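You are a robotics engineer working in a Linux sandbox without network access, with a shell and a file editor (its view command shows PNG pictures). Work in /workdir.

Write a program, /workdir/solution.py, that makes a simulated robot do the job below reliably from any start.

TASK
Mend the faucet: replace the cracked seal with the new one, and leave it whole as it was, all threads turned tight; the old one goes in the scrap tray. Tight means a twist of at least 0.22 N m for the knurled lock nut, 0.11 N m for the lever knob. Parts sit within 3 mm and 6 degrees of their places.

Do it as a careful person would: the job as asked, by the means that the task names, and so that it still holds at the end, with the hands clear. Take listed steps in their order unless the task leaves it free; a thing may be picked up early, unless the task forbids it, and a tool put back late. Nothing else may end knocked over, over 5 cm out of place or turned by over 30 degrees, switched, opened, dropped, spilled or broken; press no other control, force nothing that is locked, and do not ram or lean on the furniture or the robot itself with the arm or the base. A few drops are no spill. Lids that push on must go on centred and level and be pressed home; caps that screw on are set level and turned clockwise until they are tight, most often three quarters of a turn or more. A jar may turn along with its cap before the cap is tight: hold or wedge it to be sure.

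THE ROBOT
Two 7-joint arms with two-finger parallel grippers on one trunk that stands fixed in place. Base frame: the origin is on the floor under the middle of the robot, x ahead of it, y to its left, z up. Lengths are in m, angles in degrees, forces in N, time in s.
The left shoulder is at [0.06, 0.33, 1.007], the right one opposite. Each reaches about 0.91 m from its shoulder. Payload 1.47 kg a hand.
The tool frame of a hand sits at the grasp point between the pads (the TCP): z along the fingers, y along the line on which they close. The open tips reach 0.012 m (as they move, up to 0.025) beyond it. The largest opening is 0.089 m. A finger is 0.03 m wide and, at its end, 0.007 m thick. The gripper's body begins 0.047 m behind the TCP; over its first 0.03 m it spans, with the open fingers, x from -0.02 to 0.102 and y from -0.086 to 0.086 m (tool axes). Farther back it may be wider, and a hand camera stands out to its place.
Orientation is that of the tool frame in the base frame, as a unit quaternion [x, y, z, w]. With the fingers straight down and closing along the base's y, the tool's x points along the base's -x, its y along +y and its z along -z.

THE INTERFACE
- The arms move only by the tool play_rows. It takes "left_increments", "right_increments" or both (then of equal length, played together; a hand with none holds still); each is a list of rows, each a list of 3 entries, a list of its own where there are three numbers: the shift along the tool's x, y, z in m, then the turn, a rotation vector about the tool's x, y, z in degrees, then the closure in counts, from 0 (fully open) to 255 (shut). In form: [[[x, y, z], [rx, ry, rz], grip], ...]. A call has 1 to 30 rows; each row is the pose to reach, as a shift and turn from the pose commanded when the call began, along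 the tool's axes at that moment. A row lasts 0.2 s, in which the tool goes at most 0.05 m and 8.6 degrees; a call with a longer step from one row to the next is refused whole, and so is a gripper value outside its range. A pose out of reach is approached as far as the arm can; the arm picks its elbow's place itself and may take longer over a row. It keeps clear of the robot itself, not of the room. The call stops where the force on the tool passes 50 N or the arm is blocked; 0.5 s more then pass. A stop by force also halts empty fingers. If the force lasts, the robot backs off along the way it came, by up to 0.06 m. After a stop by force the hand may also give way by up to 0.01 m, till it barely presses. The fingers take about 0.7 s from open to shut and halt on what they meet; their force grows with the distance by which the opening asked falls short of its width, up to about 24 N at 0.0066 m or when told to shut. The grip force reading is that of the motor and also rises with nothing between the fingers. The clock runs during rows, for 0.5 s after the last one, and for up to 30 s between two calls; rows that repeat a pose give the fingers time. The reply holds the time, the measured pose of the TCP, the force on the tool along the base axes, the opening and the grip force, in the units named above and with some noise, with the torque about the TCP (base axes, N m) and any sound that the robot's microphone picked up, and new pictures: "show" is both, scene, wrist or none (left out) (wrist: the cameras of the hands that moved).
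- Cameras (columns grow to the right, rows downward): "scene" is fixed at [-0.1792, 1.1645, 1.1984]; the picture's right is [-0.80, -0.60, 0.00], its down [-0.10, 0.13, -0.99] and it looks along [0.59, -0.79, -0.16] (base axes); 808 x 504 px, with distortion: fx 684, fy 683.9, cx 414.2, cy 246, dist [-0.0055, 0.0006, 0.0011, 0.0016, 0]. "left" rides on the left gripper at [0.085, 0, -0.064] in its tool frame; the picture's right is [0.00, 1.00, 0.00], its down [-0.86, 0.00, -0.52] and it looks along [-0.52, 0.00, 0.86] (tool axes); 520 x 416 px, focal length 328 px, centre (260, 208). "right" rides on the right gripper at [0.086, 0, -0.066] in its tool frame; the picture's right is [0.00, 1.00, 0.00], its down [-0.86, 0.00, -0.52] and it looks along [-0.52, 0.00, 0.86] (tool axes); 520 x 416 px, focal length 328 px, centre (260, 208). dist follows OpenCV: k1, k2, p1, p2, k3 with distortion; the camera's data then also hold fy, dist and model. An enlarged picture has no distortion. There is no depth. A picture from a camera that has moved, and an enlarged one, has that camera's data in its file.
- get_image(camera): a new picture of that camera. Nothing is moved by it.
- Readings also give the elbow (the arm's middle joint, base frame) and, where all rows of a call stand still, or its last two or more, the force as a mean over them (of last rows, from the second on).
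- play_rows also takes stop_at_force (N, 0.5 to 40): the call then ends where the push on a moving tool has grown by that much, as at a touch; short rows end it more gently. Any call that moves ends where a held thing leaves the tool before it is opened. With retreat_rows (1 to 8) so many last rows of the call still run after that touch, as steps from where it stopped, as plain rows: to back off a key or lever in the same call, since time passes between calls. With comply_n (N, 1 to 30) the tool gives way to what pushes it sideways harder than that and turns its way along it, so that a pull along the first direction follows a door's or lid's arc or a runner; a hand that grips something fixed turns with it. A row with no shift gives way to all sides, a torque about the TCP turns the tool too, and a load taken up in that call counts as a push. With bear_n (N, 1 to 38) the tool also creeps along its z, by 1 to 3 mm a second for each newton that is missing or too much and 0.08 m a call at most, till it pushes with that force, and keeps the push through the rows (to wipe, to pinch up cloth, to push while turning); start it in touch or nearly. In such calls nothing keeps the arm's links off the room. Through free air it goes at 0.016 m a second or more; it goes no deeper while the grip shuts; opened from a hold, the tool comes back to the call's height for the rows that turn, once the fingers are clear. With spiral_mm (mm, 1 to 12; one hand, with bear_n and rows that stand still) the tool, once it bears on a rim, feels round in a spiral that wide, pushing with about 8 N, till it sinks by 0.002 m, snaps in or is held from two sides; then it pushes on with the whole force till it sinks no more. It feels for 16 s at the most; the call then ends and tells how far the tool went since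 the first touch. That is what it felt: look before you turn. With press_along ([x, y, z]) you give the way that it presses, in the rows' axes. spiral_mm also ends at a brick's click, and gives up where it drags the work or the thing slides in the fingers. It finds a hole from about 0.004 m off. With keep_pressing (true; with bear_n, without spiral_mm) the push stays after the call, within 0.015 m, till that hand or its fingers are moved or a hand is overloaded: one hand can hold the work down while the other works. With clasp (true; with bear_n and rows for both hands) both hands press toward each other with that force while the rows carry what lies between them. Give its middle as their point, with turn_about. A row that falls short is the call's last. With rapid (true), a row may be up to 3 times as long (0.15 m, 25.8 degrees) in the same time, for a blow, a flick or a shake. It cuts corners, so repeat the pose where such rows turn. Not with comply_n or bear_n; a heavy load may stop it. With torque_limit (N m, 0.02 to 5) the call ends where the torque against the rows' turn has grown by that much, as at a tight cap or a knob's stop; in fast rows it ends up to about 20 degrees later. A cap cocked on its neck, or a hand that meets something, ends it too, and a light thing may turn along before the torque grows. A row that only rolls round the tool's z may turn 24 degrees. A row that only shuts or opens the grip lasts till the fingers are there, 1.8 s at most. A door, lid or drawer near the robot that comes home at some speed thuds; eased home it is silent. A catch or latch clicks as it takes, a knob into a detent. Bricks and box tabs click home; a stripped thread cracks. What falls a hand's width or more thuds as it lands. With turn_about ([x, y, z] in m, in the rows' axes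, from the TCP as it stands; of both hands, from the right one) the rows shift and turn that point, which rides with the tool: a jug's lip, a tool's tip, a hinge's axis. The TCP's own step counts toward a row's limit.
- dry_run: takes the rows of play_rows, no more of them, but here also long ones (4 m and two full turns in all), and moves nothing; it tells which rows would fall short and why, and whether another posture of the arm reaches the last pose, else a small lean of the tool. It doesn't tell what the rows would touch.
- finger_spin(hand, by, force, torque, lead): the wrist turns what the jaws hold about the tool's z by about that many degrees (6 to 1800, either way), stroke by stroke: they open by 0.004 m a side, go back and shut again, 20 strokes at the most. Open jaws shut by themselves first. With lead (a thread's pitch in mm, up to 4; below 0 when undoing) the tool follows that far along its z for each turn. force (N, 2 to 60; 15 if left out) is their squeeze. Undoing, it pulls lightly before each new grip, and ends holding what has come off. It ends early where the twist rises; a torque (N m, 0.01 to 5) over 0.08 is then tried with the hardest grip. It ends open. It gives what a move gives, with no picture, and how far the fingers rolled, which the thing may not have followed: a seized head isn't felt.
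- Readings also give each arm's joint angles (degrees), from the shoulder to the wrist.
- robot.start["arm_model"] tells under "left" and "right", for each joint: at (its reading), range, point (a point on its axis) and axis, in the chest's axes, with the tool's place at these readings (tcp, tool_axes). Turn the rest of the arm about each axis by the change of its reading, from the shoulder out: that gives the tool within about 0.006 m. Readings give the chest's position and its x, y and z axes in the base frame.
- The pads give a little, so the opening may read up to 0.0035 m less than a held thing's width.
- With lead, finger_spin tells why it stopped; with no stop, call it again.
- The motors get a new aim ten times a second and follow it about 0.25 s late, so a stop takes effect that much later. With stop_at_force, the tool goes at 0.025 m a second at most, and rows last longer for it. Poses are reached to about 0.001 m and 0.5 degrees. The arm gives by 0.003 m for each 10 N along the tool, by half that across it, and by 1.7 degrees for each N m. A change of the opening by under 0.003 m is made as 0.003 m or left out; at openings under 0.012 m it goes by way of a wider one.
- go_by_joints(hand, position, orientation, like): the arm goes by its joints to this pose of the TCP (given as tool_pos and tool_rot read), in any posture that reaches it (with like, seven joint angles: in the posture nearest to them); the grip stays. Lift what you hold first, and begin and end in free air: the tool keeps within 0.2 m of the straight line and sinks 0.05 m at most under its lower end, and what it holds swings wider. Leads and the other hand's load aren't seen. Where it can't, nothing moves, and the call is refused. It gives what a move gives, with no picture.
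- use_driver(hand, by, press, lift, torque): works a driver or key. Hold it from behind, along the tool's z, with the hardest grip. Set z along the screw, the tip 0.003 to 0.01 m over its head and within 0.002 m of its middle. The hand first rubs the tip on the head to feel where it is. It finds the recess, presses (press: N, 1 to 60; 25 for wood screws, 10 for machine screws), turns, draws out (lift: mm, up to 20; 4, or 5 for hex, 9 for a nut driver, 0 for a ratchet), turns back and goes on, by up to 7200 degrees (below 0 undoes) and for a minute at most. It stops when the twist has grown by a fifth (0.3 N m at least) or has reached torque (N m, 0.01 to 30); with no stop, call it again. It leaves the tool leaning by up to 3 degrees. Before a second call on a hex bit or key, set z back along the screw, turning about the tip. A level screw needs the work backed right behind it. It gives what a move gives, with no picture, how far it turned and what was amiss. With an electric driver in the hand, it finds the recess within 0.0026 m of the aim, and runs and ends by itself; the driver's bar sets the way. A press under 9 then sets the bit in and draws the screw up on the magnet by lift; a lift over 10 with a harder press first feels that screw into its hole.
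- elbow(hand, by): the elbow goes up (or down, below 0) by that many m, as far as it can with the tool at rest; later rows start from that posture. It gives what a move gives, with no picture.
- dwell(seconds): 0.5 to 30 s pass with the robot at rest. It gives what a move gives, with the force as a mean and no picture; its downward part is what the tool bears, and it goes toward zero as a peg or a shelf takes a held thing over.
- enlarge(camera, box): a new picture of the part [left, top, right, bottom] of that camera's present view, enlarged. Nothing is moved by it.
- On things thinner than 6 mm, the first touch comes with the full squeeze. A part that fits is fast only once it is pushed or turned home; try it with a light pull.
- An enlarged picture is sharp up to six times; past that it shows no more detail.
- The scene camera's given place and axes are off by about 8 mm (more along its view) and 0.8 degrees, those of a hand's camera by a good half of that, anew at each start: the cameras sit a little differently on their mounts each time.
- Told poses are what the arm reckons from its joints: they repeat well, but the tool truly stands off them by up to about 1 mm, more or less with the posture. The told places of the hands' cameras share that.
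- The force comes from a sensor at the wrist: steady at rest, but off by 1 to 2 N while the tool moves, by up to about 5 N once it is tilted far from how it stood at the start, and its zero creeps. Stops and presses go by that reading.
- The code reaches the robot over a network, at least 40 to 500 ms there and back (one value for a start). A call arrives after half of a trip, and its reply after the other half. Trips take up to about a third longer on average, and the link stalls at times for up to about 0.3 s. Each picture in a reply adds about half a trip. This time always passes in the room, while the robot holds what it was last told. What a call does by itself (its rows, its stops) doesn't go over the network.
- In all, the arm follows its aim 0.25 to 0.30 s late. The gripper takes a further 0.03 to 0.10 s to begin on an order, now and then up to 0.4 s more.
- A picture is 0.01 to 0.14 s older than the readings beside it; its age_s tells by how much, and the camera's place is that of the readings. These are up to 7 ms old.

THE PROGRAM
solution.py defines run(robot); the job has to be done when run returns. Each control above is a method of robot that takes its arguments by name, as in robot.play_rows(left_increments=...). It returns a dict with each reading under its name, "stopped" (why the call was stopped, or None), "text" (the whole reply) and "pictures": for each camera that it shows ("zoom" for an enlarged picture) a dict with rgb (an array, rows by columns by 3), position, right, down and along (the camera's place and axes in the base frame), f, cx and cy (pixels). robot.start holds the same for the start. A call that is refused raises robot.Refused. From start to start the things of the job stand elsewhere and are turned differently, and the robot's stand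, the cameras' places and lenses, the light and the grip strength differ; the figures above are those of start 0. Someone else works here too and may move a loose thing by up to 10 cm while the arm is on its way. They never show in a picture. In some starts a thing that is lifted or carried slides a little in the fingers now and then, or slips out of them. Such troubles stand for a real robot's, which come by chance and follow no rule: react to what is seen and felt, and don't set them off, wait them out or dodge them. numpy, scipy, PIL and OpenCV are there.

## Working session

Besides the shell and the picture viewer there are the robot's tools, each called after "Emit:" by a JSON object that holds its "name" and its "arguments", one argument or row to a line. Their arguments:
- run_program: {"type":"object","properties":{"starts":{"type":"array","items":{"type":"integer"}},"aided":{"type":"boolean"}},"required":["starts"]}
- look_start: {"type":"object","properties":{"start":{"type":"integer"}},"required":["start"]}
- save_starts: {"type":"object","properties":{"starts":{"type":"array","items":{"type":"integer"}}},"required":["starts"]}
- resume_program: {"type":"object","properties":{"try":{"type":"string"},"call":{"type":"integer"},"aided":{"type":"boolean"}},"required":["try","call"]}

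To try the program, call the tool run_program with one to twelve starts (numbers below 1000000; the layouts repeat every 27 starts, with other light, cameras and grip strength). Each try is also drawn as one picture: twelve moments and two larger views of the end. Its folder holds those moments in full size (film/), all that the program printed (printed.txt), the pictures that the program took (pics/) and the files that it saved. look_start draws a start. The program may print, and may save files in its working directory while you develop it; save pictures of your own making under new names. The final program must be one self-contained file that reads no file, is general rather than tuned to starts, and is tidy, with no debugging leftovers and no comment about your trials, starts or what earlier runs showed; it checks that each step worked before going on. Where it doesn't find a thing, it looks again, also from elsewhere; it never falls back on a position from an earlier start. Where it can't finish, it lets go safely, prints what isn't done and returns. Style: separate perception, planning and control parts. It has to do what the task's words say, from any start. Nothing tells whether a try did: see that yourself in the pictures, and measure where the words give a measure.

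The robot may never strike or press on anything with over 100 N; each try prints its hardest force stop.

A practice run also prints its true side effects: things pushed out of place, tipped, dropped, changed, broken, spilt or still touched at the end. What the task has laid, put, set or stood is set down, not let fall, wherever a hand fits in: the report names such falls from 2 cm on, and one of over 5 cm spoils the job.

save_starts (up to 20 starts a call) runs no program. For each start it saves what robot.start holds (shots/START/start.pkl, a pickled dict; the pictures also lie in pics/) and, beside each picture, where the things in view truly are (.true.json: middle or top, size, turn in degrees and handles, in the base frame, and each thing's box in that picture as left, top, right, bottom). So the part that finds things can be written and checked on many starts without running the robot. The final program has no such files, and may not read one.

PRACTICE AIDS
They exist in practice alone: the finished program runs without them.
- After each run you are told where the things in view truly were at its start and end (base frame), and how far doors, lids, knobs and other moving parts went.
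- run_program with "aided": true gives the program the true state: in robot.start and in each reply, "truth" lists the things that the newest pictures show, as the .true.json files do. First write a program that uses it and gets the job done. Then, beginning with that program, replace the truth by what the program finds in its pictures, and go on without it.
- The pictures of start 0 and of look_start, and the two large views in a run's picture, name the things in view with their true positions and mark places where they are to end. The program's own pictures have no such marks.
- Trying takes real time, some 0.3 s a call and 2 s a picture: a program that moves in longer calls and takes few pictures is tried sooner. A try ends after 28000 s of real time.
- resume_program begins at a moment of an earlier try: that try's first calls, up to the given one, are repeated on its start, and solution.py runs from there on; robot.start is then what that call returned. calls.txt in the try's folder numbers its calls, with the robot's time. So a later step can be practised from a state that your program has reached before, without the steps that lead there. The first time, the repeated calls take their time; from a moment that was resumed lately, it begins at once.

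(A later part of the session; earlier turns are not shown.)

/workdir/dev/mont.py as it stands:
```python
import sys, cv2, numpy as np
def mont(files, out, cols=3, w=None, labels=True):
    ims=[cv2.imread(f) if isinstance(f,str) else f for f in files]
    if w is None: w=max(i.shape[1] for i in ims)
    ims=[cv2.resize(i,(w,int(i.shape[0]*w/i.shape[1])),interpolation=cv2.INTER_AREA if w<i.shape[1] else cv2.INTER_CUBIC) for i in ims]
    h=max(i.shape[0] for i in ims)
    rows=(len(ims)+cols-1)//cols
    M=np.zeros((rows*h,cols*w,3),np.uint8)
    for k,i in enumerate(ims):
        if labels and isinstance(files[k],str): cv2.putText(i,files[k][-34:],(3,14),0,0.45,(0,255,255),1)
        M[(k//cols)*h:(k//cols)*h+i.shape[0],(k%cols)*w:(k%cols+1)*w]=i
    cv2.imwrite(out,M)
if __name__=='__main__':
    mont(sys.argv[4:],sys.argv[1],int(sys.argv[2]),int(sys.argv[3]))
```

```bash
cd /workdir; for s in 10 11; do echo "#### $s"; awk '/===== fit the new seal/{f=1} f' runs/040_start$s/trace.txt | cut -c1-200; done; echo; for s in 0 1 2 4 5 7 9 12 13; do echo "#### $s"; awk '/===== fit the new seal/{f=1} /===== put back the spout/{f=0} f' runs/040_start$s/trace.txt | grep -E "thread|side|shoulder|grip new|down|on post|STOP" | cut -c1-160; done
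```

```text
#### 10
[412 814s] ===== fit the new seal
[417 826s] at [0.6619 0.1049 0.9942] [35.3 29.9 -0.1] [ 67.2  31.  -49.8  90.6  -3.   52.3  61.9]
[420 830s] post [0.5946 1.5949 0.    ] 0.4997
[428 847s] at [0.4896 0.0278 0.8234] [-34.9   0.1   0. ] [ 62.5  23.9 -29.2 114.3  16.1  45.6 -10.9]
[429 847s] lying new seal <[0.4863 0.0317 0.74  ] yaw 0.0 lean 0.0> 0.7004 True [-0.3618 -0.1019 -1.0502]
[432 854s] table touch 0.3655
[436 859s] grip new seal 0.0387 [0.4 0.2 1.2]
      TRUE new seal [0.486 0.031 0.745] yaw 54.0 tilt 0
[437 859s] held new seal [0.0019 0.0002 0.0251] change [ 1.0882 -0.1779  1.0017] [ 0.  -1.1  0. ] 0.5594 world <[0.4873 0.0312 0.7413] yaw -35.2 lean 1.1>
      TRUE new seal [0.486 0.031 0.793] yaw 54.0 tilt 0
[439 862s] held new seal [0.0017 0.0002 0.0259] change [ 0.8728 -0.2101  0.1335] [ 0.  -0.9  0. ] 0.6834 world <[0.4879 0.0308 0.7902] yaw -35.2 lean 0.9>
[446 876s] at [0.6697 0.1098 0.9844] [35.2 -0.4 -0.1] [ 40.5  43.3 -38.4  59.1  25.6  85.2  43.3]
      TRUE new seal [0.67  0.11  0.962] yaw 125.0 tilt 0
[447 876s] held new seal [0.0018 0.0003 0.0259] change [ 0.9618 -0.3001  0.2065] [ 0.  -0.9  0. ] 0.6962 world <[0.6712 0.1104 0.9585] yaw 35.2 lean 0.6>
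[448 882s] new seal at thread [0.67   0.1103 0.9146] 0.0504 
[449 884s] side [0.6729 0.1124 0.9151] stopped in row 7 (le
[450 886s] shoulder [0.6724 0.1124 0.9099] stopped in row 9 (le
[453 894s] grip new seal 0.0372 [0.2 0.3 0. ]
#### 11
[433 833s] ===== fit the new seal
[439 845s] at [0.6627 0.2031 0.9949] [44.  29.9  0. ] [ 32.6  18.1 -14.5  96.6 -27.3  54.9  77.1]
[442 849s] post [-0.1657  1.1588  0.    ] 0.5849
[450 864s] at [0.6557 0.3223 0.8245] [89.1 -0.2  0.2] [ 12.7  34.  -14.5  95.1  10.4  52.4  83.2]
[451 864s] lying new seal <[0.6552 0.3234 0.7413] yaw 0.0 lean 0.0> 0.7061 True [-0.4395 -0.0984 -1.2572]
[454 871s] table touch 0.0623
[457 875s] grip new seal 0.0389 [-0.1 -0.2  1.8]
      TRUE new seal [0.655 0.322 0.744] yaw -169.0 tilt 0
[458 875s] held new seal [0.0001 0.0004 0.0249] change [-0.0707 -0.3564  0.7399] [-0. -0.  0.] 0.6001 world <[0.6554 0.3233 0.7421] yaw 89.1 lean 0.0>
      TRUE new seal [0.655 0.323 0.794] yaw -169.0 tilt 0
[460 877s] held new seal [-0.0002  0.0003  0.0253] change [-0.4597 -0.3359  0.4134] [ 0.   0.4 -0. ] 0.628 world <[0.6554 0.323  0.7912] yaw 89.1 lean 0.4>
[465 888s] at [0.6703 0.2103 0.9854] [44.   0.4 -0. ] [16.1 30.6 -7.1 72.5  3.4 76.9 53.4]
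      TRUE new seal [0.67  0.21  0.963] yaw 146.0 tilt 0
[466 888s] held new seal [-0.0002  0.0004  0.0253] change [-0.4327 -0.3723  0.3891] [ 0.   0.4 -0. ] 0.6618 world <[0.6705 0.21   0.9601] yaw 44.0 lean 0.2>
[467 893s] new seal at thread [0.6706 0.2108 0.9157] 0.0516 
[468 896s] side [0.6729 0.2127 0.9158] stopped in row 7 (le
[469 898s] shoulder [0.6727 0.2126 0.9098] stopped in row 9 (le
[472 905s] grip new seal 0.0377 [ 4.7 -0.7  0.1]

#### 0
[423 744s] grip new seal 0.0376 [-0.7  0.9  2.5]
[433 762s] new seal at thread [0.6699 0.2602 0.9141] 0.0517 
[434 764s] side [0.6722 0.2622 0.9146] stopped in row 6 (le
[435 766s] shoulder [0.6718 0.2622 0.9078] stopped in row 10 (l
[438 773s] grip new seal 0.0517 [0.7 0.6 0.9]
[443 784s] new seal down [0. 0. 0.] [0.4472 0.3135 3.7768]
[449 794s] on post new seal [0.1041 0.3965 1.6087] 0.631 [-0.4116 -0.1098 -1.1668]
#### 1
[426 727s] grip new seal 0.0387 [0.5 0.1 1. ]
[436 744s] new seal at thread [0.6701 0.1596 0.9141] 0.0508 
[437 746s] side [0.6728 0.1618 0.9147] stopped in row 7 (le
[438 748s] shoulder [0.6727 0.1621 0.9088] stopped in row 8 (le
[441 755s] grip new seal 0.0508 [-4.9  2.3  0.9]
[446 761s] new seal down [0. 0. 0.] [ 0.4229  0.4843 74.7737]
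[451 766s] new seal down [0.001 0.    0.   ] [ 0.4229  0.7843 74.8737]
[455 771s] new seal down [-0.001  0.     0.   ] [-0.6771 -0.4157 75.4737]
[459 780s] new seal down [0.    0.001 0.   ] [-0.3771  0.7843  0.6737]
[468 793s] on post new seal [0.     0.2242 2.1785] 0.6501 [-0.399  -0.1129 -1.2097]
#### 2
[430 719s] grip new seal 0.0393 [0.3 0.2 1.3]
[442 739s] new seal at thread [0.6432 0.163  0.915 ] 0.0508 
[443 741s] side [0.6464 0.1647 0.9155] stopped in row 7 (le
[444 743s] shoulder [0.6458 0.165  0.909 ] stopped in row 9 (le
[447 750s] grip new seal 0.0512 [-0.5  0.9  2.2]
[452 761s] new seal down [0. 0. 0.] [0.815  0.4347 2.7766]
[459 772s] on post new seal [0.41   0.25   1.8071] 0.5967 [-0.4112 -0.0968 -0.9434]
#### 4
[437 816s] grip new seal 0.0389 [ 0.8 -0.4  0. ]
[446 831s] down [ 0.5054 -0.081  -1.3321]
[460 851s] grip new seal 0.0389 [ 1.5 -0.2  0.9]
[469 869s] new seal at thread [0.6705 0.2097 0.9149] 0.0508 
[470 871s] side [0.673  0.2122 0.9154] stopped in row 7 (le
[471 874s] shoulder [0.6724 0.212  0.9069] stopped in row 11 (l
[474 881s] grip new seal 0.0508 [ 0.5  0.1 -0.4]
[479 894s] new seal down [0. 0. 0.] [0.84   0.3698 0.9766]
[488 908s] on post new seal [0.9744 0.1986 1.8058] 0.5719 [-0.4204 -0.1306 -1.1056]
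#### 5
[440 764s] grip new seal 0.0384 [ 0.2 -0.1  0.6]
[452 783s] new seal at thread [0.6699 0.1103 0.9137] 0.0517 
[453 785s] side [0.6733 0.1119 0.9138] stopped in row 7 (le
[454 787s] shoulder [0.6732 0.1116 0.9084] stopped in row 9 (le
[457 794s] grip new seal 0.0511 [ 0.1 -0.1 -0.8]
[462 806s] new seal down [0. 0. 0.] [-0.1133  0.8481  0.5732]
[471 820s] on post new seal [ 0.2887 -0.1983  0.9485] 0.6112 [-0.427  -0.1076 -1.1785]
#### 7
[462 800s] grip new seal 0.0387 [ 0.6 -1.   1.4]
[473 818s] new seal at thread [0.6701 0.0591 0.9151] 0.0512 
[474 820s] side [0.6733 0.0605 0.9154] stopped in row 8 (le
[475 823s] shoulder [0.673  0.0608 0.9085] stopped in row 10 (l
[478 830s] grip new seal 0.0512 [ 0.6 -0.8 -0.3]
[483 841s] new seal down [0. 0. 0.] [ 0.1168 -0.2026  2.2716]
[490 853s] on post new seal [ 0.8922 -0.8529  1.3766] 0.5813 [-0.3591 -0.1491 -1.0411]
#### 9
[411 753s] grip new seal 0.0387 [-0.4  0.   0.3]
[423 773s] new seal at thread [0.6704 0.2579 0.9155] 0.0507 
[424 775s] side [0.673  0.2612 0.916 ] stopped in row 8 (le
[425 777s] shoulder [0.6732 0.261  0.9099] stopped in row 8 (le
[428 785s] grip new seal 0.0513 [0.1 0.1 0.2]
[433 796s] new seal down [0. 0. 0.] [0.0845 0.1961 1.1726]
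[442 811s] on post new seal [ 1.15   -0.052   0.0375] 0.5492 [-0.3653 -0.1002 -1.0532]
#### 12
[441 739s] grip new seal 0.0392 [0.2 0.  1.5]
[454 761s] down [-0.0515 -0.2037 -1.003 ]
[470 782s] grip new seal 0.0396 [0.4 1.7 1.9]
[481 799s] new seal at thread [0.6697 0.1102 0.9152] 0.0517 
[482 801s] side [0.6721 0.1116 0.9149] stopped in row 7 (le
[483 804s] shoulder [0.6715 0.1113 0.9086] stopped in row 10 (l
[486 810s] grip new seal 0.052 [-0.2  0.4  0.2]
[491 818s] new seal down [0. 0. 0.] [ 0.754   0.4764 57.9761]
[496 827s] new seal down [0.001 0.    0.   ] [0.554  0.4764 2.8761]
[504 839s] on post new seal [-0.1029 -0.4742  2.8374] 0.6118 [-0.4294 -0.1206 -1.2113]
#### 13
[406 691s] grip new seal 0.0384 [0.  0.9 2.5]
[416 707s] new seal at thread [0.6437 0.2326 0.9142] 0.0509 
[417 709s] side [0.6461 0.235  0.9142] stopped in row 7 (le
[418 711s] shoulder [0.6459 0.2348 0.9091] stopped in row 9 (le
[421 718s] grip new seal 0.0509 [-2.2  0.6  1.7]
[426 724s] new seal down [0. 0. 0.] [ 0.3684  0.5768 73.1744]
[431 730s] new seal down [0.001 0.    0.   ] [ 0.6684  0.6768 73.0744]
[435 734s] new seal down [-0.001  0.     0.   ] [-0.1316 -0.2232 73.9744]
[440 739s] new seal down [0.    0.001 0.   ] [-0.7316  0.8768 74.8744]
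[445 744s] new seal down [-0.    -0.001  0.   ] [ 0.6684 -0.1232 73.3744]
[450 751s] new seal down [0.002 0.    0.   ] [ 1.2684  0.8768 74.1744]
[454 756s] new seal down [-0.002  0.     0.   ] [-1.4316 -1.0232 74.8744]
[458 760s] new seal down [0.    0.002 0.   ] [-0.6316  0.7768 67.3744]
[463 766s] new seal down [-0.    -0.002  0.   ] [ 0.5684 -0.4232 73.6744]
[468 772s] new seal down [0.0014 0.0014 0.    ] [ 0.4684  1.7768 74.6744]
[472 776s] new seal down [-0.0014 -0.0014  0.    ] [ 0.1684 -1.0232 75.1744]
[477 781s] new seal down [-0.0014  0.0014  0.    ] [-1.7316 -0.2232 75.8744]
[481 786s] new seal down [ 0.0014 -0.0014  0.    ] [ 1.4684  0.0768 73.8744]
[489 797s] on post new seal [0. 0. 8.] 0 [-0.3033 -0.1181 -0.0398]
```

```bash
cd /workdir; awk '/===== put back the spout/{f=1} f' runs/040_start13/trace.txt | cut -c1-200 | head -120
```

```text
[489 797s] ===== put back the spout and its top seal
[491 801s] at [0.5801 0.261  0.9644] [-23.9  25.7   0.1] [ 53.5  -5.3 -47.1 130.9   7.9  28.5 -24.4]
[492 801s] post [ 0.6672 -0.3709  0.    ] 0.5333
[498 811s] at [0.6121 0.476  0.8748] [-95.3  26.   -0.1] [   8.5   43.6  -46.5   83.1   49.8   87.5 -141.8]
[499 811s] spout <[0.6055 0.4066 0.7526] yaw 84.7 lean 0.0> 0.6343
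[503 818s] grip swivel spout 0.0205 [-0.7  1.4  0.6]
[504 818s] held swivel spout [0.0409 0.0001 0.0764] change [-0.2975  0.0611  1.0166] [0.  0.5 0. ] 0.5335 world <[0.6053 0.4064 0.7536] yaw 84.7 lean 0.6>
      TRUE swivel spout [0.613 0.489 0.87 ] yaw -95.0 tilt 1
      TRUE blue top seal [0.606 0.406 0.875] yaw -115.0 tilt 1
[506 822s] held swivel spout [0.0413 0.0002 0.0766] change [-0.433   0.1417  0.0357] [ 0.   0.4 -0. ] 0.6754 world <[0.6055 0.4054 0.8218] yaw 85.0 lean 1.0>
[511 832s] at [0.581  0.2612 1.015 ] [-23.6  25.   -0.1] [ 51.6  -9.4 -44.6 125.1   1.4  37.7 -18.6]
      TRUE swivel spout [0.569 0.267 1.012] yaw -24.0 tilt 0
      TRUE blue top seal [0.645 0.231 1.016] yaw -45.0 tilt 0
[512 832s] held swivel spout [0.0414 0.0009 0.0781] change [-0.6537  0.7162 -1.3064] [-0.   0.1  0. ] 0.3056 world <[0.6452 0.232  0.9618] yaw 156.4 lean 0.1>
      TRUE new seal [0.644 0.233 0.882] yaw 112.0 tilt 15
      TRUE swivel spout [0.568 0.268 0.944] yaw -24.0 tilt 0
      TRUE blue top seal [0.644 0.232 0.947] yaw -45.0 tilt 0
[515 839s] held swivel spout [0.0361 0.0016 0.081 ] change [ 3.5265  0.6829 -4.8383] [-0.  -3.5  0. ] 0.4091 world <[0.6403 0.2343 0.8877] yaw 156.3 lean 4.2>
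[523 850s] enter spout -0.003839 [0. 0. 0.] [-2.2  1.2 -1.4]
      TRUE new seal [0.643 0.233 0.812] yaw 114.0 tilt 0
      TRUE swivel spout [0.569 0.268 0.941] yaw -24.0 tilt 2
      TRUE blue top seal [0.645 0.231 0.948] yaw -45.0 tilt 2
[527 853s] held swivel spout [0.0345 0.0021 0.081 ] change [ 1.4152  0.5425 -0.8434] [-0.  -1.3 -0. ] 0.3999 world <[0.6425 0.2321 0.8881] yaw 156.1 lean 2.3>
[531 859s] enter spout 0.0006836 [0.7 0.  0. ] [-3.   0.8 -2.1]
      TRUE swivel spout [0.569 0.268 0.941] yaw -24.0 tilt 3
      TRUE blue top seal [0.645 0.232 0.947] yaw -45.0 tilt 3
[534 861s] held swivel spout [0.0397 0.0024 0.0789] change [-3.4857  0.2778  4.44  ] [0.  3.2 0. ] 0.6035 world <[0.6469 0.2303 0.8937] yaw 155.7 lean 3.2>
      TRUE swivel spout [0.569 0.268 0.941] yaw -23.0 tilt 2
      TRUE blue top seal [0.646 0.232 0.942] yaw -44.0 tilt 2
[539 866s] held swivel spout [0.0398 0.0024 0.0789] change [-0.0479 -0.0323  0.0067] [-0.  0. -0.] 0.6004 world <[0.6446 0.2321 0.8882] yaw 156.5 lean 0.5>
[541 871s] enter spout -0.002801 [-0.7  0.   0. ] [-0.4  0.1 -1.7]
      TRUE blue top seal [0.645 0.232 0.943] yaw -44.0 tilt 2
[544 873s] held swivel spout [0.0409 0.0024 0.0784] change [-0.7714  0.0292  0.9989] [ 0.   1.2 -0. ] 0.6046 world <[0.6449 0.2312 0.8899] yaw 156.3 lean 0.7>
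[546 877s] enter spout -0.003282 [0.  0.7 0. ] [ 0.2  0.1 -2.4]
[549 880s] held swivel spout [0.0417 0.0024 0.078 ] change [-0.5831 -0.0257  0.7147] [0.  0.8 0. ] 0.6005 world <[0.6454 0.2315 0.8896] yaw 156.4 lean 0.4>
[551 884s] enter spout -0.002256 [-0.  -0.7  0. ] [-0.4 -0.3 -1.5]
      TRUE swivel spout [0.568 0.27  0.94 ] yaw -23.0 tilt 2
      TRUE blue top seal [0.644 0.234 0.943] yaw -44.0 tilt 2
[555 887s] held swivel spout [0.0428 0.0024 0.077 ] change [-0.5676  0.0104  1.3258] [ 0.  1. -0.] 0.6164 world <[0.644  0.2333 0.8898] yaw 156.1 lean 0.3>
[557 893s] enter spout -0.01078 [1.4 0.  0. ] [ 2.1 -1.7 -2.9]
[559 900s] seat spout -0.0007021 [-3.8  0.   2.4]
      TRUE new seal [0.643 0.233 0.813] yaw 114.0 tilt 0
      TRUE swivel spout [0.567 0.269 0.866] yaw -25.0 tilt 1
      TRUE blue top seal [0.643 0.231 0.884] yaw -44.0 tilt 14
[564 905s] spout height [-0.7017 -1.1001  9.3016] 0.563
[567 909s] at [0.5801 0.2602 0.9483] [-23.7  26.1   0.4] [ 48.8  -3.1 -42.3 132.4  12.4  25.4 -27.8]
[568 909s] spout <[0.6445 0.2324 0.8269] yaw 155.0 lean 0.0> 0.4442
[571 914s] grip swivel spout 0.0205 [0.9 1.3 1.1]
[573 916s] seat spout 0.009596 [ 0.  -0.3 -0.2]
[575 919s] seat spout 0.008774 [-0.6 -0.4 -0.3]
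[577 921s] seat spout 0.008474 [-1.1 -0.4 -0.3]
[579 924s] seat spout 0.0079 [-1.4  0.  -0.5]
[581 926s] seat spout 0.007173 [-0.9 -0.7 -1.4]
[583 928s] seat spout 0.006454 [-1.1 -0.8 -1.7]
      TRUE new seal [0.644 0.233 0.813] yaw 114.0 tilt 0
      TRUE swivel spout [0.567 0.268 0.866] yaw -24.0 tilt 1
[589 934s] spout height [-0.7742 -1.15   10.9811] 0.5428
[592 938s] at [0.5804 0.2602 0.9503] [-24.2  25.7  -0.1] [ 48.8  -3.  -42.5 131.7  13.   26.6 -28.6]
[593 938s] spout <[0.6445 0.2324 0.8285] yaw 155.5 lean 0.0> 0.3705
[596 943s] grip swivel spout 0.0205 [0.3 0.3 1. ]
[598 946s] seat spout 0.01142 [0.5 0.1 0. ]
[600 948s] seat spout 0.01068 [-0.3  0.2  0. ]
[602 950s] seat spout 0.01001 [-0.5  0.5  0.1]
[604 953s] seat spout 0.00919 [-0.1  0.3  0.1]
[606 955s] seat spout 0.008842 [-0.3  0.5  0.1]
[608 957s] seat spout 0.007569 [-0.9  0.2  0.1]
[613 962s] spout height [-0.7257 -1.15   10.7959] 0.5276
[616 966s] at [0.581  0.2598 0.9502] [-23.8  26.1   0.1] [ 48.5  -3.1 -42.  132.1  12.9  25.8 -28.2]
[617 966s] spout <[0.6445 0.2324 0.8284] yaw 155.5 lean 0.0> 0.4334
[620 972s] grip swivel spout 0.0205 [0.9 1.1 1. ]
[622 974s] seat spout 0.01092 [ 0.2 -0.3 -0.1]
[624 976s] seat spout 0.01007 [-0.6  0.   0.1]
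[626 979s] seat spout 0.009656 [-0.4 -0.4  0. ]
[628 981s] seat spout 0.008466 [-0.8 -0.5  0.2]
[630 983s] seat spout 0.008041 [-1.1 -0.1  0.1]
[632 986s] seat spout 0.007401 [-0.7 -0.6  0.3]
      TRUE swivel spout [0.567 0.267 0.866] yaw -24.0 tilt 1
[638 992s] spout height [-0.6528 -1.15   11.2603] 0.5125
[641 996s] at [0.5802 0.2603 0.9508] [-24.   26.    0.1] [ 48.5  -3.2 -42.1 132.   12.7  26.2 -28.4]
[642 996s] spout <[0.6445 0.2324 0.8288] yaw 156.4 lean 0.0> 0.379
[645 1001s] grip swivel spout 0.0205 [0.7 1.2 1.1]
```

```bash
cd /workdir; for s in 0 1 2 4 5 7 9 12 13; do echo "#### $s"; awk '/shoulder \[/{n++} n>=2{print} /===== put back the spout/{exit}' runs/040_start$s/trace.txt | grep -E "held|TRUE new|down" | head -9 | cut -c1-180; done
```

```text
#### 0
      TRUE new seal [0.67  0.26  0.893] yaw -11.0 tilt 5
[441 776s] held new seal [-0.0176  0.0004  0.0191] change [-0.7182 -0.3542 -1.9177] [-0.  -1.3  0. ] 0.6204 world <[0.6704 0.2597 0.8891] yaw 48.4 lean 1.7>
[443 784s] new seal down [0. 0. 0.] [0.4472 0.3135 3.7768]
      TRUE new seal [0.67  0.261 0.812] yaw -12.0 tilt 0
#### 1
      TRUE new seal [0.671 0.16  0.894] yaw 150.0 tilt 1
[444 758s] held new seal [-0.0159 -0.0002  0.0179] change [-1.0817  0.1834  0.088 ] [-0.  -0.3 -0. ] 0.6198 world <[0.6702 0.1594 0.8903] yaw 39.3 lean 0.7>
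[446 761s] new seal down [0. 0. 0.] [ 0.4229  0.4843 74.7737]
      TRUE new seal [0.671 0.16  0.893] yaw 150.0 tilt 2
[449 764s] held new seal [-0.0159 -0.0001  0.0179] change [-1.1574  0.0824  0.0703] [-0.   0.1  0. ] 0.627 world <[0.6701 0.1595 0.8891] yaw 39.4 lean 0.3>
[451 766s] new seal down [0.001 0.    0.   ] [ 0.4229  0.7843 74.8737]
      TRUE new seal [0.671 0.16  0.892] yaw 150.0 tilt 2
[453 768s] held new seal [-0.0158 -0.      0.0177] change [-1.2402  0.0363  0.2781] [-0.   0.6  0. ] 0.6191 world <[0.6702 0.1595 0.8882] yaw 39.3 lean 0.7>
[455 771s] new seal down [-0.001  0.     0.   ] [-0.6771 -0.4157 75.4737]
#### 2
      TRUE new seal [0.643 0.163 0.893] yaw -7.0 tilt 4
[450 754s] held new seal [-0.0158  0.0006  0.0179] change [-1.0895 -0.5691  0.1815] [ 0. -1. -0.] 0.6216 world <[0.6432 0.1623 0.8908] yaw 39.5 lean 1.3>
[452 761s] new seal down [0. 0. 0.] [0.815  0.4347 2.7766]
      TRUE new seal [0.644 0.163 0.812] yaw -7.0 tilt 0
#### 4
      TRUE new seal [0.671 0.21  0.894] yaw 41.0 tilt 1
[477 885s] held new seal [-0.0148 -0.0006  0.0178] change [-0.7213  0.5502  1.1718] [-0.  -1.9  0. ] 0.661 world <[0.6701 0.2108 0.8923] yaw 43.9 lean 2.2>
[479 894s] new seal down [0. 0. 0.] [0.84   0.3698 0.9766]
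      TRUE new seal [0.671 0.21  0.812] yaw 41.0 tilt 0
#### 5
      TRUE new seal [0.669 0.111 0.894] yaw 20.0 tilt 1
[460 798s] held new seal [-0.0158 -0.0002  0.0177] change [-1.2197  0.1531  0.2868] [-0.  -1.8  0. ] 0.7028 world <[0.6687 0.1102 0.8912] yaw 35.3 lean 1.8>
[462 806s] new seal down [0. 0. 0.] [-0.1133  0.8481  0.5732]
      TRUE new seal [0.67  0.11  0.812] yaw 19.0 tilt 0
#### 7
      TRUE new seal [0.67  0.06  0.894] yaw -105.0 tilt 4
[481 833s] held new seal [-0.0162 -0.0007  0.0185] change [-0.6949  0.6821 -0.4253] [ 0.   0.7 -0. ] 0.6695 world <[0.669  0.0598 0.8908] yaw 31.1 lean 0.9>
[483 841s] new seal down [0. 0. 0.] [ 0.1168 -0.2026  2.2716]
      TRUE new seal [0.67  0.06  0.812] yaw -104.0 tilt 0
#### 9
      TRUE new seal [0.67  0.261 0.894] yaw 141.0 tilt 3
[431 788s] held new seal [-0.0158 -0.0001  0.0186] change [-0.4518  0.0629 -0.1154] [ 0.  -2.3  0. ] 0.6572 world <[0.6694 0.2584 0.8919] yaw 48.0 lean 2.1>
[433 796s] new seal down [0. 0. 0.] [0.0845 0.1961 1.1726]
      TRUE new seal [0.67  0.26  0.812] yaw 140.0 tilt 0
#### 12
      TRUE new seal [0.67  0.111 0.895] yaw -176.0 tilt 6
[489 814s] held new seal [-0.0165  0.0007  0.0177] change [-1.548  -0.6774 -0.412 ] [-0.  -2.4 -0. ] 0.5814 world <[0.6701 0.1104 0.8916] yaw 35.3 lean 2.7>
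[491 818s] new seal down [0. 0. 0.] [ 0.754   0.4764 57.9761]
      TRUE new seal [0.669 0.11  0.892] yaw -175.0 tilt 7
[494 820s] held new seal [-0.0166  0.0007  0.0176] change [-1.6157 -0.6774 -0.43  ] [ 0.  -1.5 -0. ] 0.5487 world <[0.6691 0.1089 0.8882] yaw 35.2 lean 1.6>
[496 827s] new seal down [0.001 0.    0.   ] [0.554  0.4764 2.8761]
      TRUE new seal [0.67  0.11  0.812] yaw -176.0 tilt 0
#### 13
      TRUE new seal [0.644 0.233 0.895] yaw 114.0 tilt 1
[424 721s] held new seal [-0.0146 -0.      0.0172] change [-1.2039  0.0455  1.5891] [-0.   0.2  0. ] 0.6625 world <[0.6435 0.2321 0.8927] yaw 45.7 lean 0.4>
[426 724s] new seal down [0. 0. 0.] [ 0.3684  0.5768 73.1744]
      TRUE new seal [0.644 0.233 0.893] yaw 114.0 tilt 1
[429 727s] held new seal [-0.0147 -0.      0.0171] change [-1.3453  0.0455  1.5549] [-0.   0.5 -0. ] 0.6812 world <[0.6435 0.2321 0.8905] yaw 45.6 lean 0.6>
[431 730s] new seal down [0.001 0.    0.   ] [ 0.6684  0.6768 73.0744]
      TRUE new seal [0.644 0.233 0.893] yaw 114.0 tilt 2
[433 731s] held new seal [-0.0148 -0.0001  0.0172] change [-1.2757  0.093   1.4073] [-0.   0.2  0. ] 0.6545 world <[0.6435 0.2323 0.8903] yaw 45.6 lean 0.3>
[435 734s] new seal down [-0.001  0.     0.   ] [-0.1316 -0.2232 73.9744]
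```

```bash
cd /workdir/dev; cat src/c_perception.py; cat off.py
```

```text
# =============================================================================
# Perception
# =============================================================================

def camera_pose(picture):
    axes = np.array([picture["right"], picture["down"], picture["along"]], float).T
    return Pose(picture["position"], Rotation.from_matrix(axes).as_matrix())


class View:
    """One picture with its camera's pose, the pose and opening of the hand, and the table's tint in that camera."""

    def __init__(self, picture, pose, tool=None, opening=FULL_OPENING, wood=None):
        self.pose, self.tool, self.opening, self.wood = pose, tool, opening, wood
        self.focal = np.array([picture["f"], picture.get("fy", picture["f"])], float)
        self.centre = np.array([picture["cx"], picture["cy"]], float) - 0.5
        rgb = np.asarray(picture["rgb"])
        if picture.get("dist") is not None:
            matrix = np.array([[self.focal[0], 0, self.centre[0]], [0, self.focal[1], self.centre[1]], [0, 0, 1]])
            rgb = cv2.undistort(rgb, matrix, np.array(picture["dist"], float))
        self.rgb = rgb.astype(np.float32)
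        self.size = np.array(rgb.shape[1::-1])
        self.tensors = {}

    def project(self, points):
        local = self.pose.to_local(points)
        return self.centre + self.focal * local[..., :2] / np.maximum(local[..., 2:], 1e-3)

    def ray(self, pixel):
        return unit(self.pose.axes @ np.r_[(np.asarray(pixel) - self.centre) / self.focal, 1])

    def on_level(self, pixel, z):
        ray = self.ray(pixel)
        return self.pose.origin + ray * (z - self.pose.origin[2]) / ray[2]

    def scale(self, point):
        """Pixels per m at the point."""
        return self.focal[0] / max(self.pose.to_local(point)[2], 0.02)

    def shows(self, points, border=2):
        pixels = self.project(points)
        return np.all((pixels >= border) & (pixels < self.size - 1 - border), axis=-1)


class HandCamera:
    """A hand's camera: where it is told to sit on the tool, and where it has been found to sit."""

    def __init__(self, picture, tool):
        self.told_mount = tool.inverse() * camera_pose(picture)
        self.mount = self.told_mount
        self.lens = View(picture, Pose())
        self.wood = None

    def view(self, picture, opening):
        tool = camera_pose(picture) * self.told_mount.inverse()
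        return View(picture, tool * self.mount, tool, opening, self.wood)

    def box_around(self, tool, point, radius):
        """The part of the picture that shows a ball around the point, or None if that is most of it."""
        local = (tool * self.mount).to_local(point)
        size = self.lens.size
        half = max(self.lens.scale(local) * radius / unit(local)[2], size[1] / 12) * size / size[1]
        if half[1] > 0.45 * size[1]:
            return None
        middle = np.clip(self.lens.project(local), half, size - half)
        return [int(v) for v in np.round(np.r_[middle - half, middle + half])]

    def tool_for(self, point, distance, yaw, tilt):
        """The tool pose from which the camera looks right at the point."""
        axes = tool_axes(yaw, tilt)
        return Pose(point - axes @ self.mount.to_world([0, 0, distance]), axes)


def speckle_map(view):
    """High where the picture is finely speckled in all directions, as the stone slab is."""
    grey = cv2.GaussianBlur(view.rgb.mean(2), (0, 0), 0.7)
    fine = np.sqrt(np.maximum(cv2.cornerMinEigenVal(grey, 3, 3), 0))
    coarse = cv2.GaussianBlur(grey, (0, 0), 3)
    edges = np.hypot(cv2.Sobel(coarse, -1, 1, 0), cv2.Sobel(coarse, -1, 0, 1)) / 8
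    low = ndimage.percentile_filter((fine - 0.85 * edges)[::2, ::2], 15, size=8)
    return cv2.GaussianBlur(cv2.resize(low, tuple(int(v) for v in view.size)), (0, 0), 6)


def slab_pixel(view):
    """The middle of the speckled slab in the picture, or None."""
    speckle = speckle_map(view)
    if speckle.max() < 0.8:
        return None
    rows, columns = np.nonzero(speckle > 0.4 * speckle.max())
    pixels, peak = np.c_[columns, rows], np.unravel_index(speckle.argmax(), speckle.shape)[::-1]
    return pixels[np.linalg.norm(pixels - peak, axis=1) < 110].mean(0)


def meeting_point(origins, rays):
    """The point nearest to all rays, and its largest distance from one."""
    across = np.eye(3) - np.einsum("ni,nj->nij", rays, rays)
    point = np.linalg.lstsq(across.sum(0), np.einsum("nij,nj->i", across, origins), rcond=None)[0]
    return point, np.linalg.norm(np.einsum("nij,nj->ni", across, point - origins), axis=1).max()


def redness(rgb):
    red, green, blue = np.moveaxis(rgb, -1, 0)
    return np.minimum(2 * (red - green), red + blue - 2 * green) / (red + green + blue + 40)


def red_dot_pixel(view, guess, reach):
    """Where the knob's red dot is in the picture, within `reach` of the guess, or None."""
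    scale = view.scale(guess)
    radius = 0.0062 * scale
    shrink = max(1.0, radius / 6)
    red = cv2.resize(redness(cv2.GaussianBlur(view.rgb, (0, 0), 0.5 + shrink / 2)), None, fx=1 / shrink, fy=1 / shrink)
    radius /= shrink
    half = int(2.3 * radius) + 1
    distance = np.hypot(*np.mgrid[-half:half + 1, -half:half + 1])
    core = (distance < 0.75 * radius).astype(np.float32)
    around = cv2.dilate(cv2.blur(red, (3, 3)), ((distance > 1.8 * radius) & (distance < 2.3 * radius)).astype(np.uint8))
    score = cv2.filter2D(red, -1, core / core.sum()) - np.maximum(around, 0)
    pixels = (np.stack(np.mgrid[:red.shape[0], :red.shape[1]][::-1], -1) + 0.5) * shrink - 0.5
    score[np.linalg.norm(pixels - view.project(guess), axis=-1) > reach * scale] = -1
    best = np.unravel_index(score.argmax(), score.shape)
    trace('dot score', score[best])
    return pixels[best] if score[best] > 0.03 else None


def edge_tensor(view, blur):
    """Products of the colour picture's slopes, scaled so that an edge gives about its relative contrast."""
    blur = round(2 ** (round(2 * np.log2(blur)) / 2), 2)
    if blur not in view.tensors:
        smooth = cv2.GaussianBlur(view.rgb, (0, 0), blur)
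        level = cv2.GaussianBlur(view.rgb.mean(2), (0, 0), 3 + 2 * blur) + 30
        gain = (2.5 * (blur + 0.7) / 8 / level)[..., None]
        dx, dy = cv2.Sobel(smooth, -1, 1, 0) * gain, cv2.Sobel(smooth, -1, 0, 1) * gain
        view.tensors[blur] = np.dstack([(dx * dx).mean(2), (dx * dy).mean(2), (dy * dy).mean(2)])
    return view.tensors[blur]


def sample(image, pixels):
    flat = pixels.reshape(-1, 2).astype(np.float32)
    padded = np.vstack([flat, np.zeros((-len(flat) % 1024, 2), np.float32)]).reshape(-1, 1024, 2)
    values = cv2.remap(image, padded, None, cv2.INTER_LINEAR)
    return values.reshape(-1, *image.shape[2:])[:len(flat)].reshape(*pixels.shape[:-1], *image.shape[2:])


def inside_fingers(points, opening):
    """Whether points of the tool frame lie in a finger."""
    outward, back = np.abs(points[..., 1]) - opening / 2, tip_reach(opening) - points[..., 2]
    return (np.abs(points[..., 0]) < PAD_HALF_WIDTH + 0.001) & (back > -0.001) & (outward > -0.0005) \
        & (outward < 0.01 + 0.5 * back)


def hidden(view, points, bodies=()):
    """Whether the fingers or the bodies, given as (shape, pose), hide each point from the camera."""
    steps = np.r_[np.arange(0.0005, 0.01, 0.0005), np.arange(0.01, 0.16, 0.0015)]
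    rays = points[:, None] + unit(view.pose.origin - points)[:, None] * steps[:, None]
    blocked = np.zeros(rays.shape[:2], bool)
    for shape, pose in bodies:
        blocked |= shape.contains(pose.to_local(rays))
    covered = blocked.any(1)
    if view.tool is not None:
        depths = np.arange(0.03, 0.125, 0.002)
        near = view.pose.origin + unit(points - view.pose.origin)[:, None] * depths[:, None]
        ahead = depths < np.linalg.norm(points - view.pose.origin, axis=1)[:, None]
        covered |= (inside_fingers(view.tool.to_local(near), view.opening) & ahead).any(1)
    return covered | ~view.shows(points, 3)


def edge_support(view, points, directions, pose, twists, blur, contrast):
    """For each twist of the pose, how well the picture's edges lie on the given ones (0 to 1)."""
    tensor, scores = edge_tensor(view, blur), []
    for chunk in np.array_split(twists, 1 + len(twists) * len(points) // 400000):
        axes = Rotation.from_rotvec(chunk[:, 3:], degrees=True).as_matrix() @ pose.axes
        world = points @ axes.transpose(0, 2, 1) + (pose.origin + chunk[:, :3])[:, None]
        pixels = view.project(world)
        u, v = np.moveaxis(unit(view.project(world + 1e-4 * directions @ axes.transpose(0, 2, 1)) - pixels), -1, 0)
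        xx, xy, yy = np.moveaxis(sample(tensor, pixels), -1, 0)
        along = np.maximum(xx * u * u + 2 * xy * u * v + yy * v * v, 0)
        across = np.maximum(xx + yy - along, 0)
        scores.append(((np.sqrt(across) - np.sqrt(along)) / (np.sqrt(xx + yy) + contrast)).mean(1))
    return np.concatenate(scores)


@dataclass
class Fit:
    pose: Pose
    score: float


def slide(vector):
    return np.r_[vector, 0, 0, 0]


def swivel(vector, about=(0, 0, 0)):
    """A turn by the rotation vector about a point that is given relative to the pose's origin."""
    return np.r_[np.cross(about, np.radians(vector)), vector]


def level_slides(reach):
    return [slide([reach, 0, 0]), slide([0, reach, 0])]


def fit_shape(view, shape, guess, freedoms, bodies=(), contrast=0.12, budget=6000, trials=4, accept=None, costs=None):
    """Moves the shape from the guess, by up to each of the twists `freedoms`, until its edges lie on the picture's.

    `costs` are taken off the score for the full use of each freedom; `accept` can turn down a pose.
    """
    def scores_of(shares, blur):
        support = edge_support(view, points, directions, guess, shares @ freedoms, max(1, blur), contrast)
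        return support if costs is None else support - np.abs(shares) @ costs

    def visible(pose):
        points, directions = shape.edges(pose.to_local(view.pose.origin))
        seen = ~hidden(view, pose.to_world(points), [(shape, pose), *bodies])
        return points[seen], directions[seen]

    points, directions = visible(guess)
    if len(points) < 10:
        return Fit(guess, 0.0)
    freedoms, home = np.array(freedoms, float), view.project(guess.to_world(points))
    travel = np.array([np.percentile(np.linalg.norm(view.project(guess.nudged(twist / 50).to_world(points)) - home, axis=1), 90)
                       for twist in freedoms]) * 50 + 1e-6
    pitch = 1.5
    while np.prod(2 * np.ceil(travel / pitch) + 1) > budget:
        pitch *= 1.15
    counts = np.ceil(travel / pitch).astype(int)
    grid = np.stack(np.meshgrid(*[np.arange(-n, n + 1) / n for n in counts], indexing="ij"), -1)
    shares = grid.reshape(-1, len(counts))
    scores = scores_of(shares, 0.55 * pitch)
    peaks = np.flatnonzero(ndimage.maximum_filter(scores.reshape(grid.shape[:-1]), 3).ravel() == scores)
    around = np.stack(np.meshgrid(*[[0, -1, 1]] * len(counts)), -1).reshape(-1, len(counts))
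    best = Fit(guess, 0.0)
    for peak in peaks[np.argsort(-scores[peaks])][:trials]:
        share, step = shares[peak], pitch * 0.7
        points, directions = visible(guess.nudged(share @ freedoms))
        if len(points) < 10:
            continue
        while step > 0.06:
            for _ in range(6):
                tried = np.clip(share + around * step / travel, -1.15, 1.15)
                support = scores_of(tried, 0.8 * step)
                share = tried[support.argmax()]
                if support.argmax() == 0:
                    break
            step /= 2
        pose = guess.nudged(share @ freedoms)
        if support.max() > best.score and (accept is None or accept(pose)):
            best = Fit(pose, float(support.max()))
    return best


def sight_dot(view, guess, reach):
    """The exact pixel of the middle of the knob's red dot, or None."""
    pixel = red_dot_pixel(view, guess, reach)
    if pixel is None:
        return None
    rough = view.pose.origin + view.ray(pixel) * np.linalg.norm(guess - view.pose.origin)
    freedoms = [slide(0.003 * view.pose.axes[:, 0]), slide(0.003 * view.pose.axes[:, 1]),
                slide(0.1 * (rough - view.pose.origin))]
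    fit = fit_shape(view, DOT, Pose(rough), freedoms)
    trace('dot fit', fit.score, np.linalg.norm(fit.pose.origin - view.pose.origin) / np.linalg.norm(guess - view.pose.origin))
    return view.project(fit.pose.origin) if fit.score > 0.3 else None


def calibrate(camera, sightings, dot, height=None):
    """Finds the camera's true mount and the dot's place from (view, pixel) pairs. Returns the dot and the misfit."""
    def misses(values):
        mount, point = camera.told_mount.nudged(values[:6]), values[6:]
        errors = []
        for view, pixel in sightings:
            local = (view.tool * mount).to_local(point)
            errors.append((local[:2] - local[2] * (pixel - view.centre) / view.focal) / (0.003 * local[2]))
        errors += [values[:3] / 0.005, values[3:6] / 0.5, [0.0 if height is None else (point[2] - height) / 0.0001]]
        return np.concatenate(errors)

    result = least_squares(misses, np.r_[np.zeros(6), dot], x_scale=[1e-3] * 3 + [1] * 3 + [1e-3] * 3, loss="soft_l1")
    camera.mount = camera.told_mount.nudged(result.x[:6])
    trace('mount', result.x[:3] * 1000, result.x[3:6], 'dot', result.x[6:], 'res', result.fun[:-7].round(1))
    return result.x[6:], float(np.median(np.abs(result.fun[:-7])))


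def tints(rgb):
    """Warmth, greenness and brightness on a log scale; shadows hardly change the first two."""
    red, green, blue = np.moveaxis(np.log(rgb + 8), -1, 0)
    return np.stack([red - blue, 2 * green - red - blue, green], -1)


def circle(pose, radius, height, count=48):
    return pose.to_world(radius * heading(np.arange(count) * 360 / count) + UP * height)


def table_tint(view, foot):
    points = np.vstack([circle(Pose(foot), radius, 0) for radius in np.arange(0.1, 0.2, 0.01)])
    return np.median(tints(sample(view.rgb, view.project(points[~hidden(view, points)]))), axis=0) * [1, 1, 0]


def has_colour(view, part, pose, bodies=(), shape=None):
    """Whether the picture has the part's colour where the part would show it."""
    stretch = (shape or part.shape).stretch
    points = pose.to_world(circle(Pose(), *part.swatch) * stretch)
    points = points[~hidden(view, points, bodies)]
    around = circle(pose, part.shape.radius + 0.012, 0)
    around = around[~hidden(view, around, [(part.shape, pose)])]
    if len(points) < 8 or len(around) < 4:
        return False
    colour = np.median(tints(sample(view.rgb, view.project(points))), axis=0) - view.wood
    colour[2] -= np.median(tints(sample(view.rgb, view.project(around)))[:, 2])
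    view.colour = colour
    return all(low <= value <= high for value, (low, high) in zip(colour, part.colour))


def bare_wood(view, points):
    """Whether the picture shows plain table at each of these points of the table's plane."""
    if "wood" not in view.tensors:
        tint = tints(cv2.GaussianBlur(view.rgb, (0, 0), 1.2)) - view.wood
        tensor = edge_tensor(view, 1.4)
        plain = (tint[..., 0] > -0.16) & (tint[..., 0] < 0.27) & (np.abs(tint[..., 1]) < 0.11) \
            & (tensor[..., 0] + tensor[..., 2] < 0.4 ** 2)
        view.tensors["wood"] = plain.astype(np.float32)
    return sample(view.tensors["wood"], view.project(points)) > 0.5


class TableMap:
    """Where the table has been seen bare, on a grid around the faucet."""

    CELL, HALF = 0.004, 130

    def __init__(self, foot):
        self.foot = foot
        steps = np.arange(-self.HALF, self.HALF + 1) * self.CELL
        self.points = foot + np.stack(np.meshgrid(steps, steps, [0.0], indexing="ij"), -1)[:, :, 0]
        self.bare = np.zeros(self.points.shape[:2], bool)
        self.room = np.zeros(self.bare.shape)

    def _update(self):
        cluttered = ndimage.label(~self.bare)[0]
        specks = np.bincount(cluttered.ravel())[cluttered] <= 4
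        self.room = ndimage.distance_transform_edt(self.bare | specks) * self.CELL

    def add(self, view):
        self.bare |= bare_wood(view, self.points)
        self._update()

    def revise(self, view, spot, radius, bodies):
        near = np.linalg.norm(self.points - spot, axis=-1) < radius
        points = self.points[near]
        self.bare[near] = np.where(hidden(view, points, bodies), self.bare[near], bare_wood(view, points))
        self._update()

    def room_at(self, points):
        """How far the bare table reaches around each point."""
        cells = np.round((np.asarray(points) - self.foot)[..., :2] / self.CELL).astype(int) + self.HALF
        return self.room[tuple(np.moveaxis(np.clip(cells, 0, 2 * self.HALF), -1, 0))]


def fit_yaw(view, shape, guess, reach, bodies=()):
    return fit_shape(view, shape, guess, [swivel(UP * reach)], bodies)


def find_tray(view, table_z):
    """The tray's pose if the picture shows all of it, else None."""
    tint = tints(cv2.GaussianBlur(view.rgb, (0, 0), 1.0)) - view.wood
    red = ((tint[..., 1] < -0.22) & (tint[..., 0] > -0.1)).astype(np.uint8)
    red = cv2.morphologyEx(red, cv2.MORPH_OPEN, np.ones((3, 3), np.uint8))
    best = Fit(None, 0.2)
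    for contour in cv2.findContours(red, cv2.RETR_EXTERNAL, cv2.CHAIN_APPROX_SIMPLE)[0]:
        corners = np.array([view.on_level(pixel, table_z + TRAY_RIM) for pixel in cv2.convexHull(contour)[:, 0]])
        (x, y), sides, yaw = cv2.minAreaRect((corners[:, :2] * 1000).astype(np.float32))
        if 80 < min(sides) and max(sides) < 150:
            fit = fit_shape(view, TRAY, upright([x / 1000, y / 1000, table_z], yaw), [*level_slides(0.015), swivel(UP * 8)])
            trace('tray', sides, fit.pose, fit.score)
            best = max(best, fit, key=lambda found: found.score)
    return best.pose


def find_lying(view, part, guess, reach, bodies=()):
    """The pose of the part where it lies flat within `reach` of the guess, or None."""
    def accept(pose):
        return has_colour(view, part, pose, bodies)

    wide = reach > 0.03
    fit = fit_shape(view, LEVER_HUB if part is LEVER else part.shape, guess, level_slides(reach), bodies,
                    budget=25000 if wide else 6000, trials=10 if wide else 4, accept=accept)
    if part is LEVER and fit.score:
        fit = fit_yaw(view, HANDLE, fit.pose, 180, bodies)
        fit = fit_shape(view, part.shape, fit.pose, [*level_slides(0.002), swivel(UP * 3)], bodies)
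    trace('lying', part.name, fit.pose, fit.score, accept(fit.pose), getattr(view, 'colour', None))
    return fit.pose if fit.score > 0.22 else None


def fit_held(view, shape, held, reach, swing, pivot=None, bodies=()):
    """Fits a held thing, which can slide between the pads and swing about their axis; poses are in the tool frame."""
    guess, across = view.tool * held, view.tool.axes[:, 1]
    ray = unit(guess.origin - view.pose.origin)
    about = UP * 0 if pivot is None else view.tool.to_world(pivot) - guess.origin
    freedoms = [slide(reach * ray), slide(reach * unit(np.cross(across, ray))), swivel(swing * across, about),
                slide(0.0006 * across)]
    cost = min(0.06, 10 * reach)
    fit = fit_shape(view, shape, guess, freedoms, bodies, costs=[cost, cost, 0.02, 0])
    return Fit(view.tool.inverse() * fit.pose, fit.score)


"""offline helpers"""
import main,pickle,glob,json,re
from main import *
from mont import mont
np.set_printoptions(precision=4,suppress=True,linewidth=200,legacy='1.25')
def verbose(on=True): main.trace=(lambda *a: print('   ',*[f'{x:.4g}' if isinstance(x,float) else f'<{x.origin.round(4)} yaw {x.yaw:.1f} lean {x.lean:.1f}>' if isinstance(x,Pose) else x for x in a])) if on else (lambda *a:None)
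def pic(path):
    d=json.load(open(path.replace('.png','.json'))); d['rgb']=cv2.imread(path)[:,:,::-1].copy(); return d
def camera_of(start):
    d=pickle.load(open(f'/workdir/shots/{start}/start.pkl','rb'))
    return HandCamera(d['pictures']['left'],Pose(d['left_tool_pos'],Rotation.from_quat(d['left_tool_rot']).as_matrix()))
def draw(view,items,bodies=(),zoom=1):
    im=np.ascontiguousarray(cv2.resize(view.rgb[:,:,::-1].astype(np.uint8),None,fx=zoom,fy=zoom,interpolation=cv2.INTER_CUBIC))
    for shape,pose,*col in items:
        P,D=shape.edges(pose.to_local(view.pose.origin)); W=pose.to_world(P); ok=~hidden(view,W,[(shape,pose),*bodies])
        for u in (view.project(W[ok])+.5)*zoom-.5: cv2.circle(im,(int(u[0]*16),int(u[1]*16)),16,col[0] if col else (0,255,0),-1,cv2.LINE_AA,4)
    return im
def rim_map(items,rs,zs,arc=None):
    """items: (view,pose); mean edge support of circles (r,z) in mm"""
    M=np.zeros((len(zs),len(rs))); a=np.linspace(0,360,120,endpoint=False)
    for v,pose in items:
        aa=a if arc is None else azimuth(pose.to_local(v.pose.origin))+np.linspace(*arc,60)
        for i,r in enumerate(rs):
            M[:,i]+=edge_support(v,r/1000*heading(aa),heading(aa+90),pose,np.array([slide(pose.axes[:,2]*z/1000) for z in zs]),1,.12)
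    return M/len(items)
def rim_peaks(M,rs,zs,n=10):
    pk=np.argwhere(ndimage.maximum_filter(M,7)==M); pk=sorted(pk,key=lambda p:-M[tuple(p)])[:n]
    return [(round(float(rs[j]),1),round(float(zs[i]),1),round(float(M[i,j]),2)) for i,j in pk]
PARTS={p.name:p for p in (KNOB,LEVER,DOME,NUT,GLIDE,TOP_SEAL,OLD_SEAL,NEW_SEAL,SPOUT)}
class Run:
    """a run's log: R.view(call) gives the calibrated View of that call's picture"""
    def __init__(s,name):
        s.dir=glob.glob(f'/workdir/runs/{name}*')[0]; s.S=pickle.load(open(s.dir+'/log.pkl','rb')); s.log=s.S['log']
        st=s.log[0][2]; s.state=pickle.loads(s.S['extra'][min(s.S['extra'])]) if s.S['extra'] else None
        s.side=s.state['side'] if s.state else 'left'
        s.cam=HandCamera(pic(s.dir+f'/pics/000_{s.side}.png'),Pose(st[s.side+'_tool_pos'],Rotation.from_quat(st[s.side+'_tool_rot']).as_matrix()))
        if s.state: s.cam.mount=Pose(*s.state['mount']); s.cam.wood=s.state['wood']; s.foot=s.state['foot']
        files=sorted(f for f in glob.glob(s.dir+'/pics/*.png') if not f.split('/')[-1].startswith('000')); files.sort(key=lambda f:int(f.split('/')[-1].split('_')[0]))
        calls=[i for i,l in enumerate(s.log) if i and l[2].get('pictures')]
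        s.files=dict(zip(calls,files[-len(calls):]))
    def view(s,n):
        w=[l[2][s.side+'_gripper_width'] for l in s.log[:n+1] if s.side+'_gripper_width' in l[2]][-1]
        return s.cam.view(pic(s.files[n]),w)
    def truth(s,n): return {t['name']:t for t in s.log[n][2].get('truth') or []}
    def bench(s,n):
        d=pickle.loads(s.S['extra'][max(k for k in s.S['extra'] if k<=n)]); b=Bench(d['foot'],TableMap(d['foot']),*d['yaws'],d['peg'],d['tray'] and Pose(*d['tray']),{PARTS[k]:Pose(*v) for k,v in d['places'].items()})
        b.table.bare=d['bare']; b.table._update(); return b
def known_views(runs,part):
    """(kind,view,pose) with the part at a known height"""
    out=[]
    for R in runs:
        txt=open(R.dir+'/trace.txt').read().split('\n'); last=None
        for i,l in enumerate(txt):
            m=re.match(rf'\[(\d+) \d+s\] lying {part.name} <\[(.*?)\] yaw (\S+) .*> (\S+) True',l)
            if m and int(m[1])>45: last=upright(np.array(m[2].split(),float),float(m[3])); out.append(('far',R.view(int(m[1])),last))
            m=re.match(rf'\[(\d+) \d+s\] grip {part.name}',l)
            if m:
                n=int(m[1])+1
                if any(x.startswith(f'[{n} ') and 'held' in x for x in txt[i:i+9]):
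                    v=R.view(n)
                    if v.tool.origin[2]<.8: out.append(('near',v,last))
    return out
```

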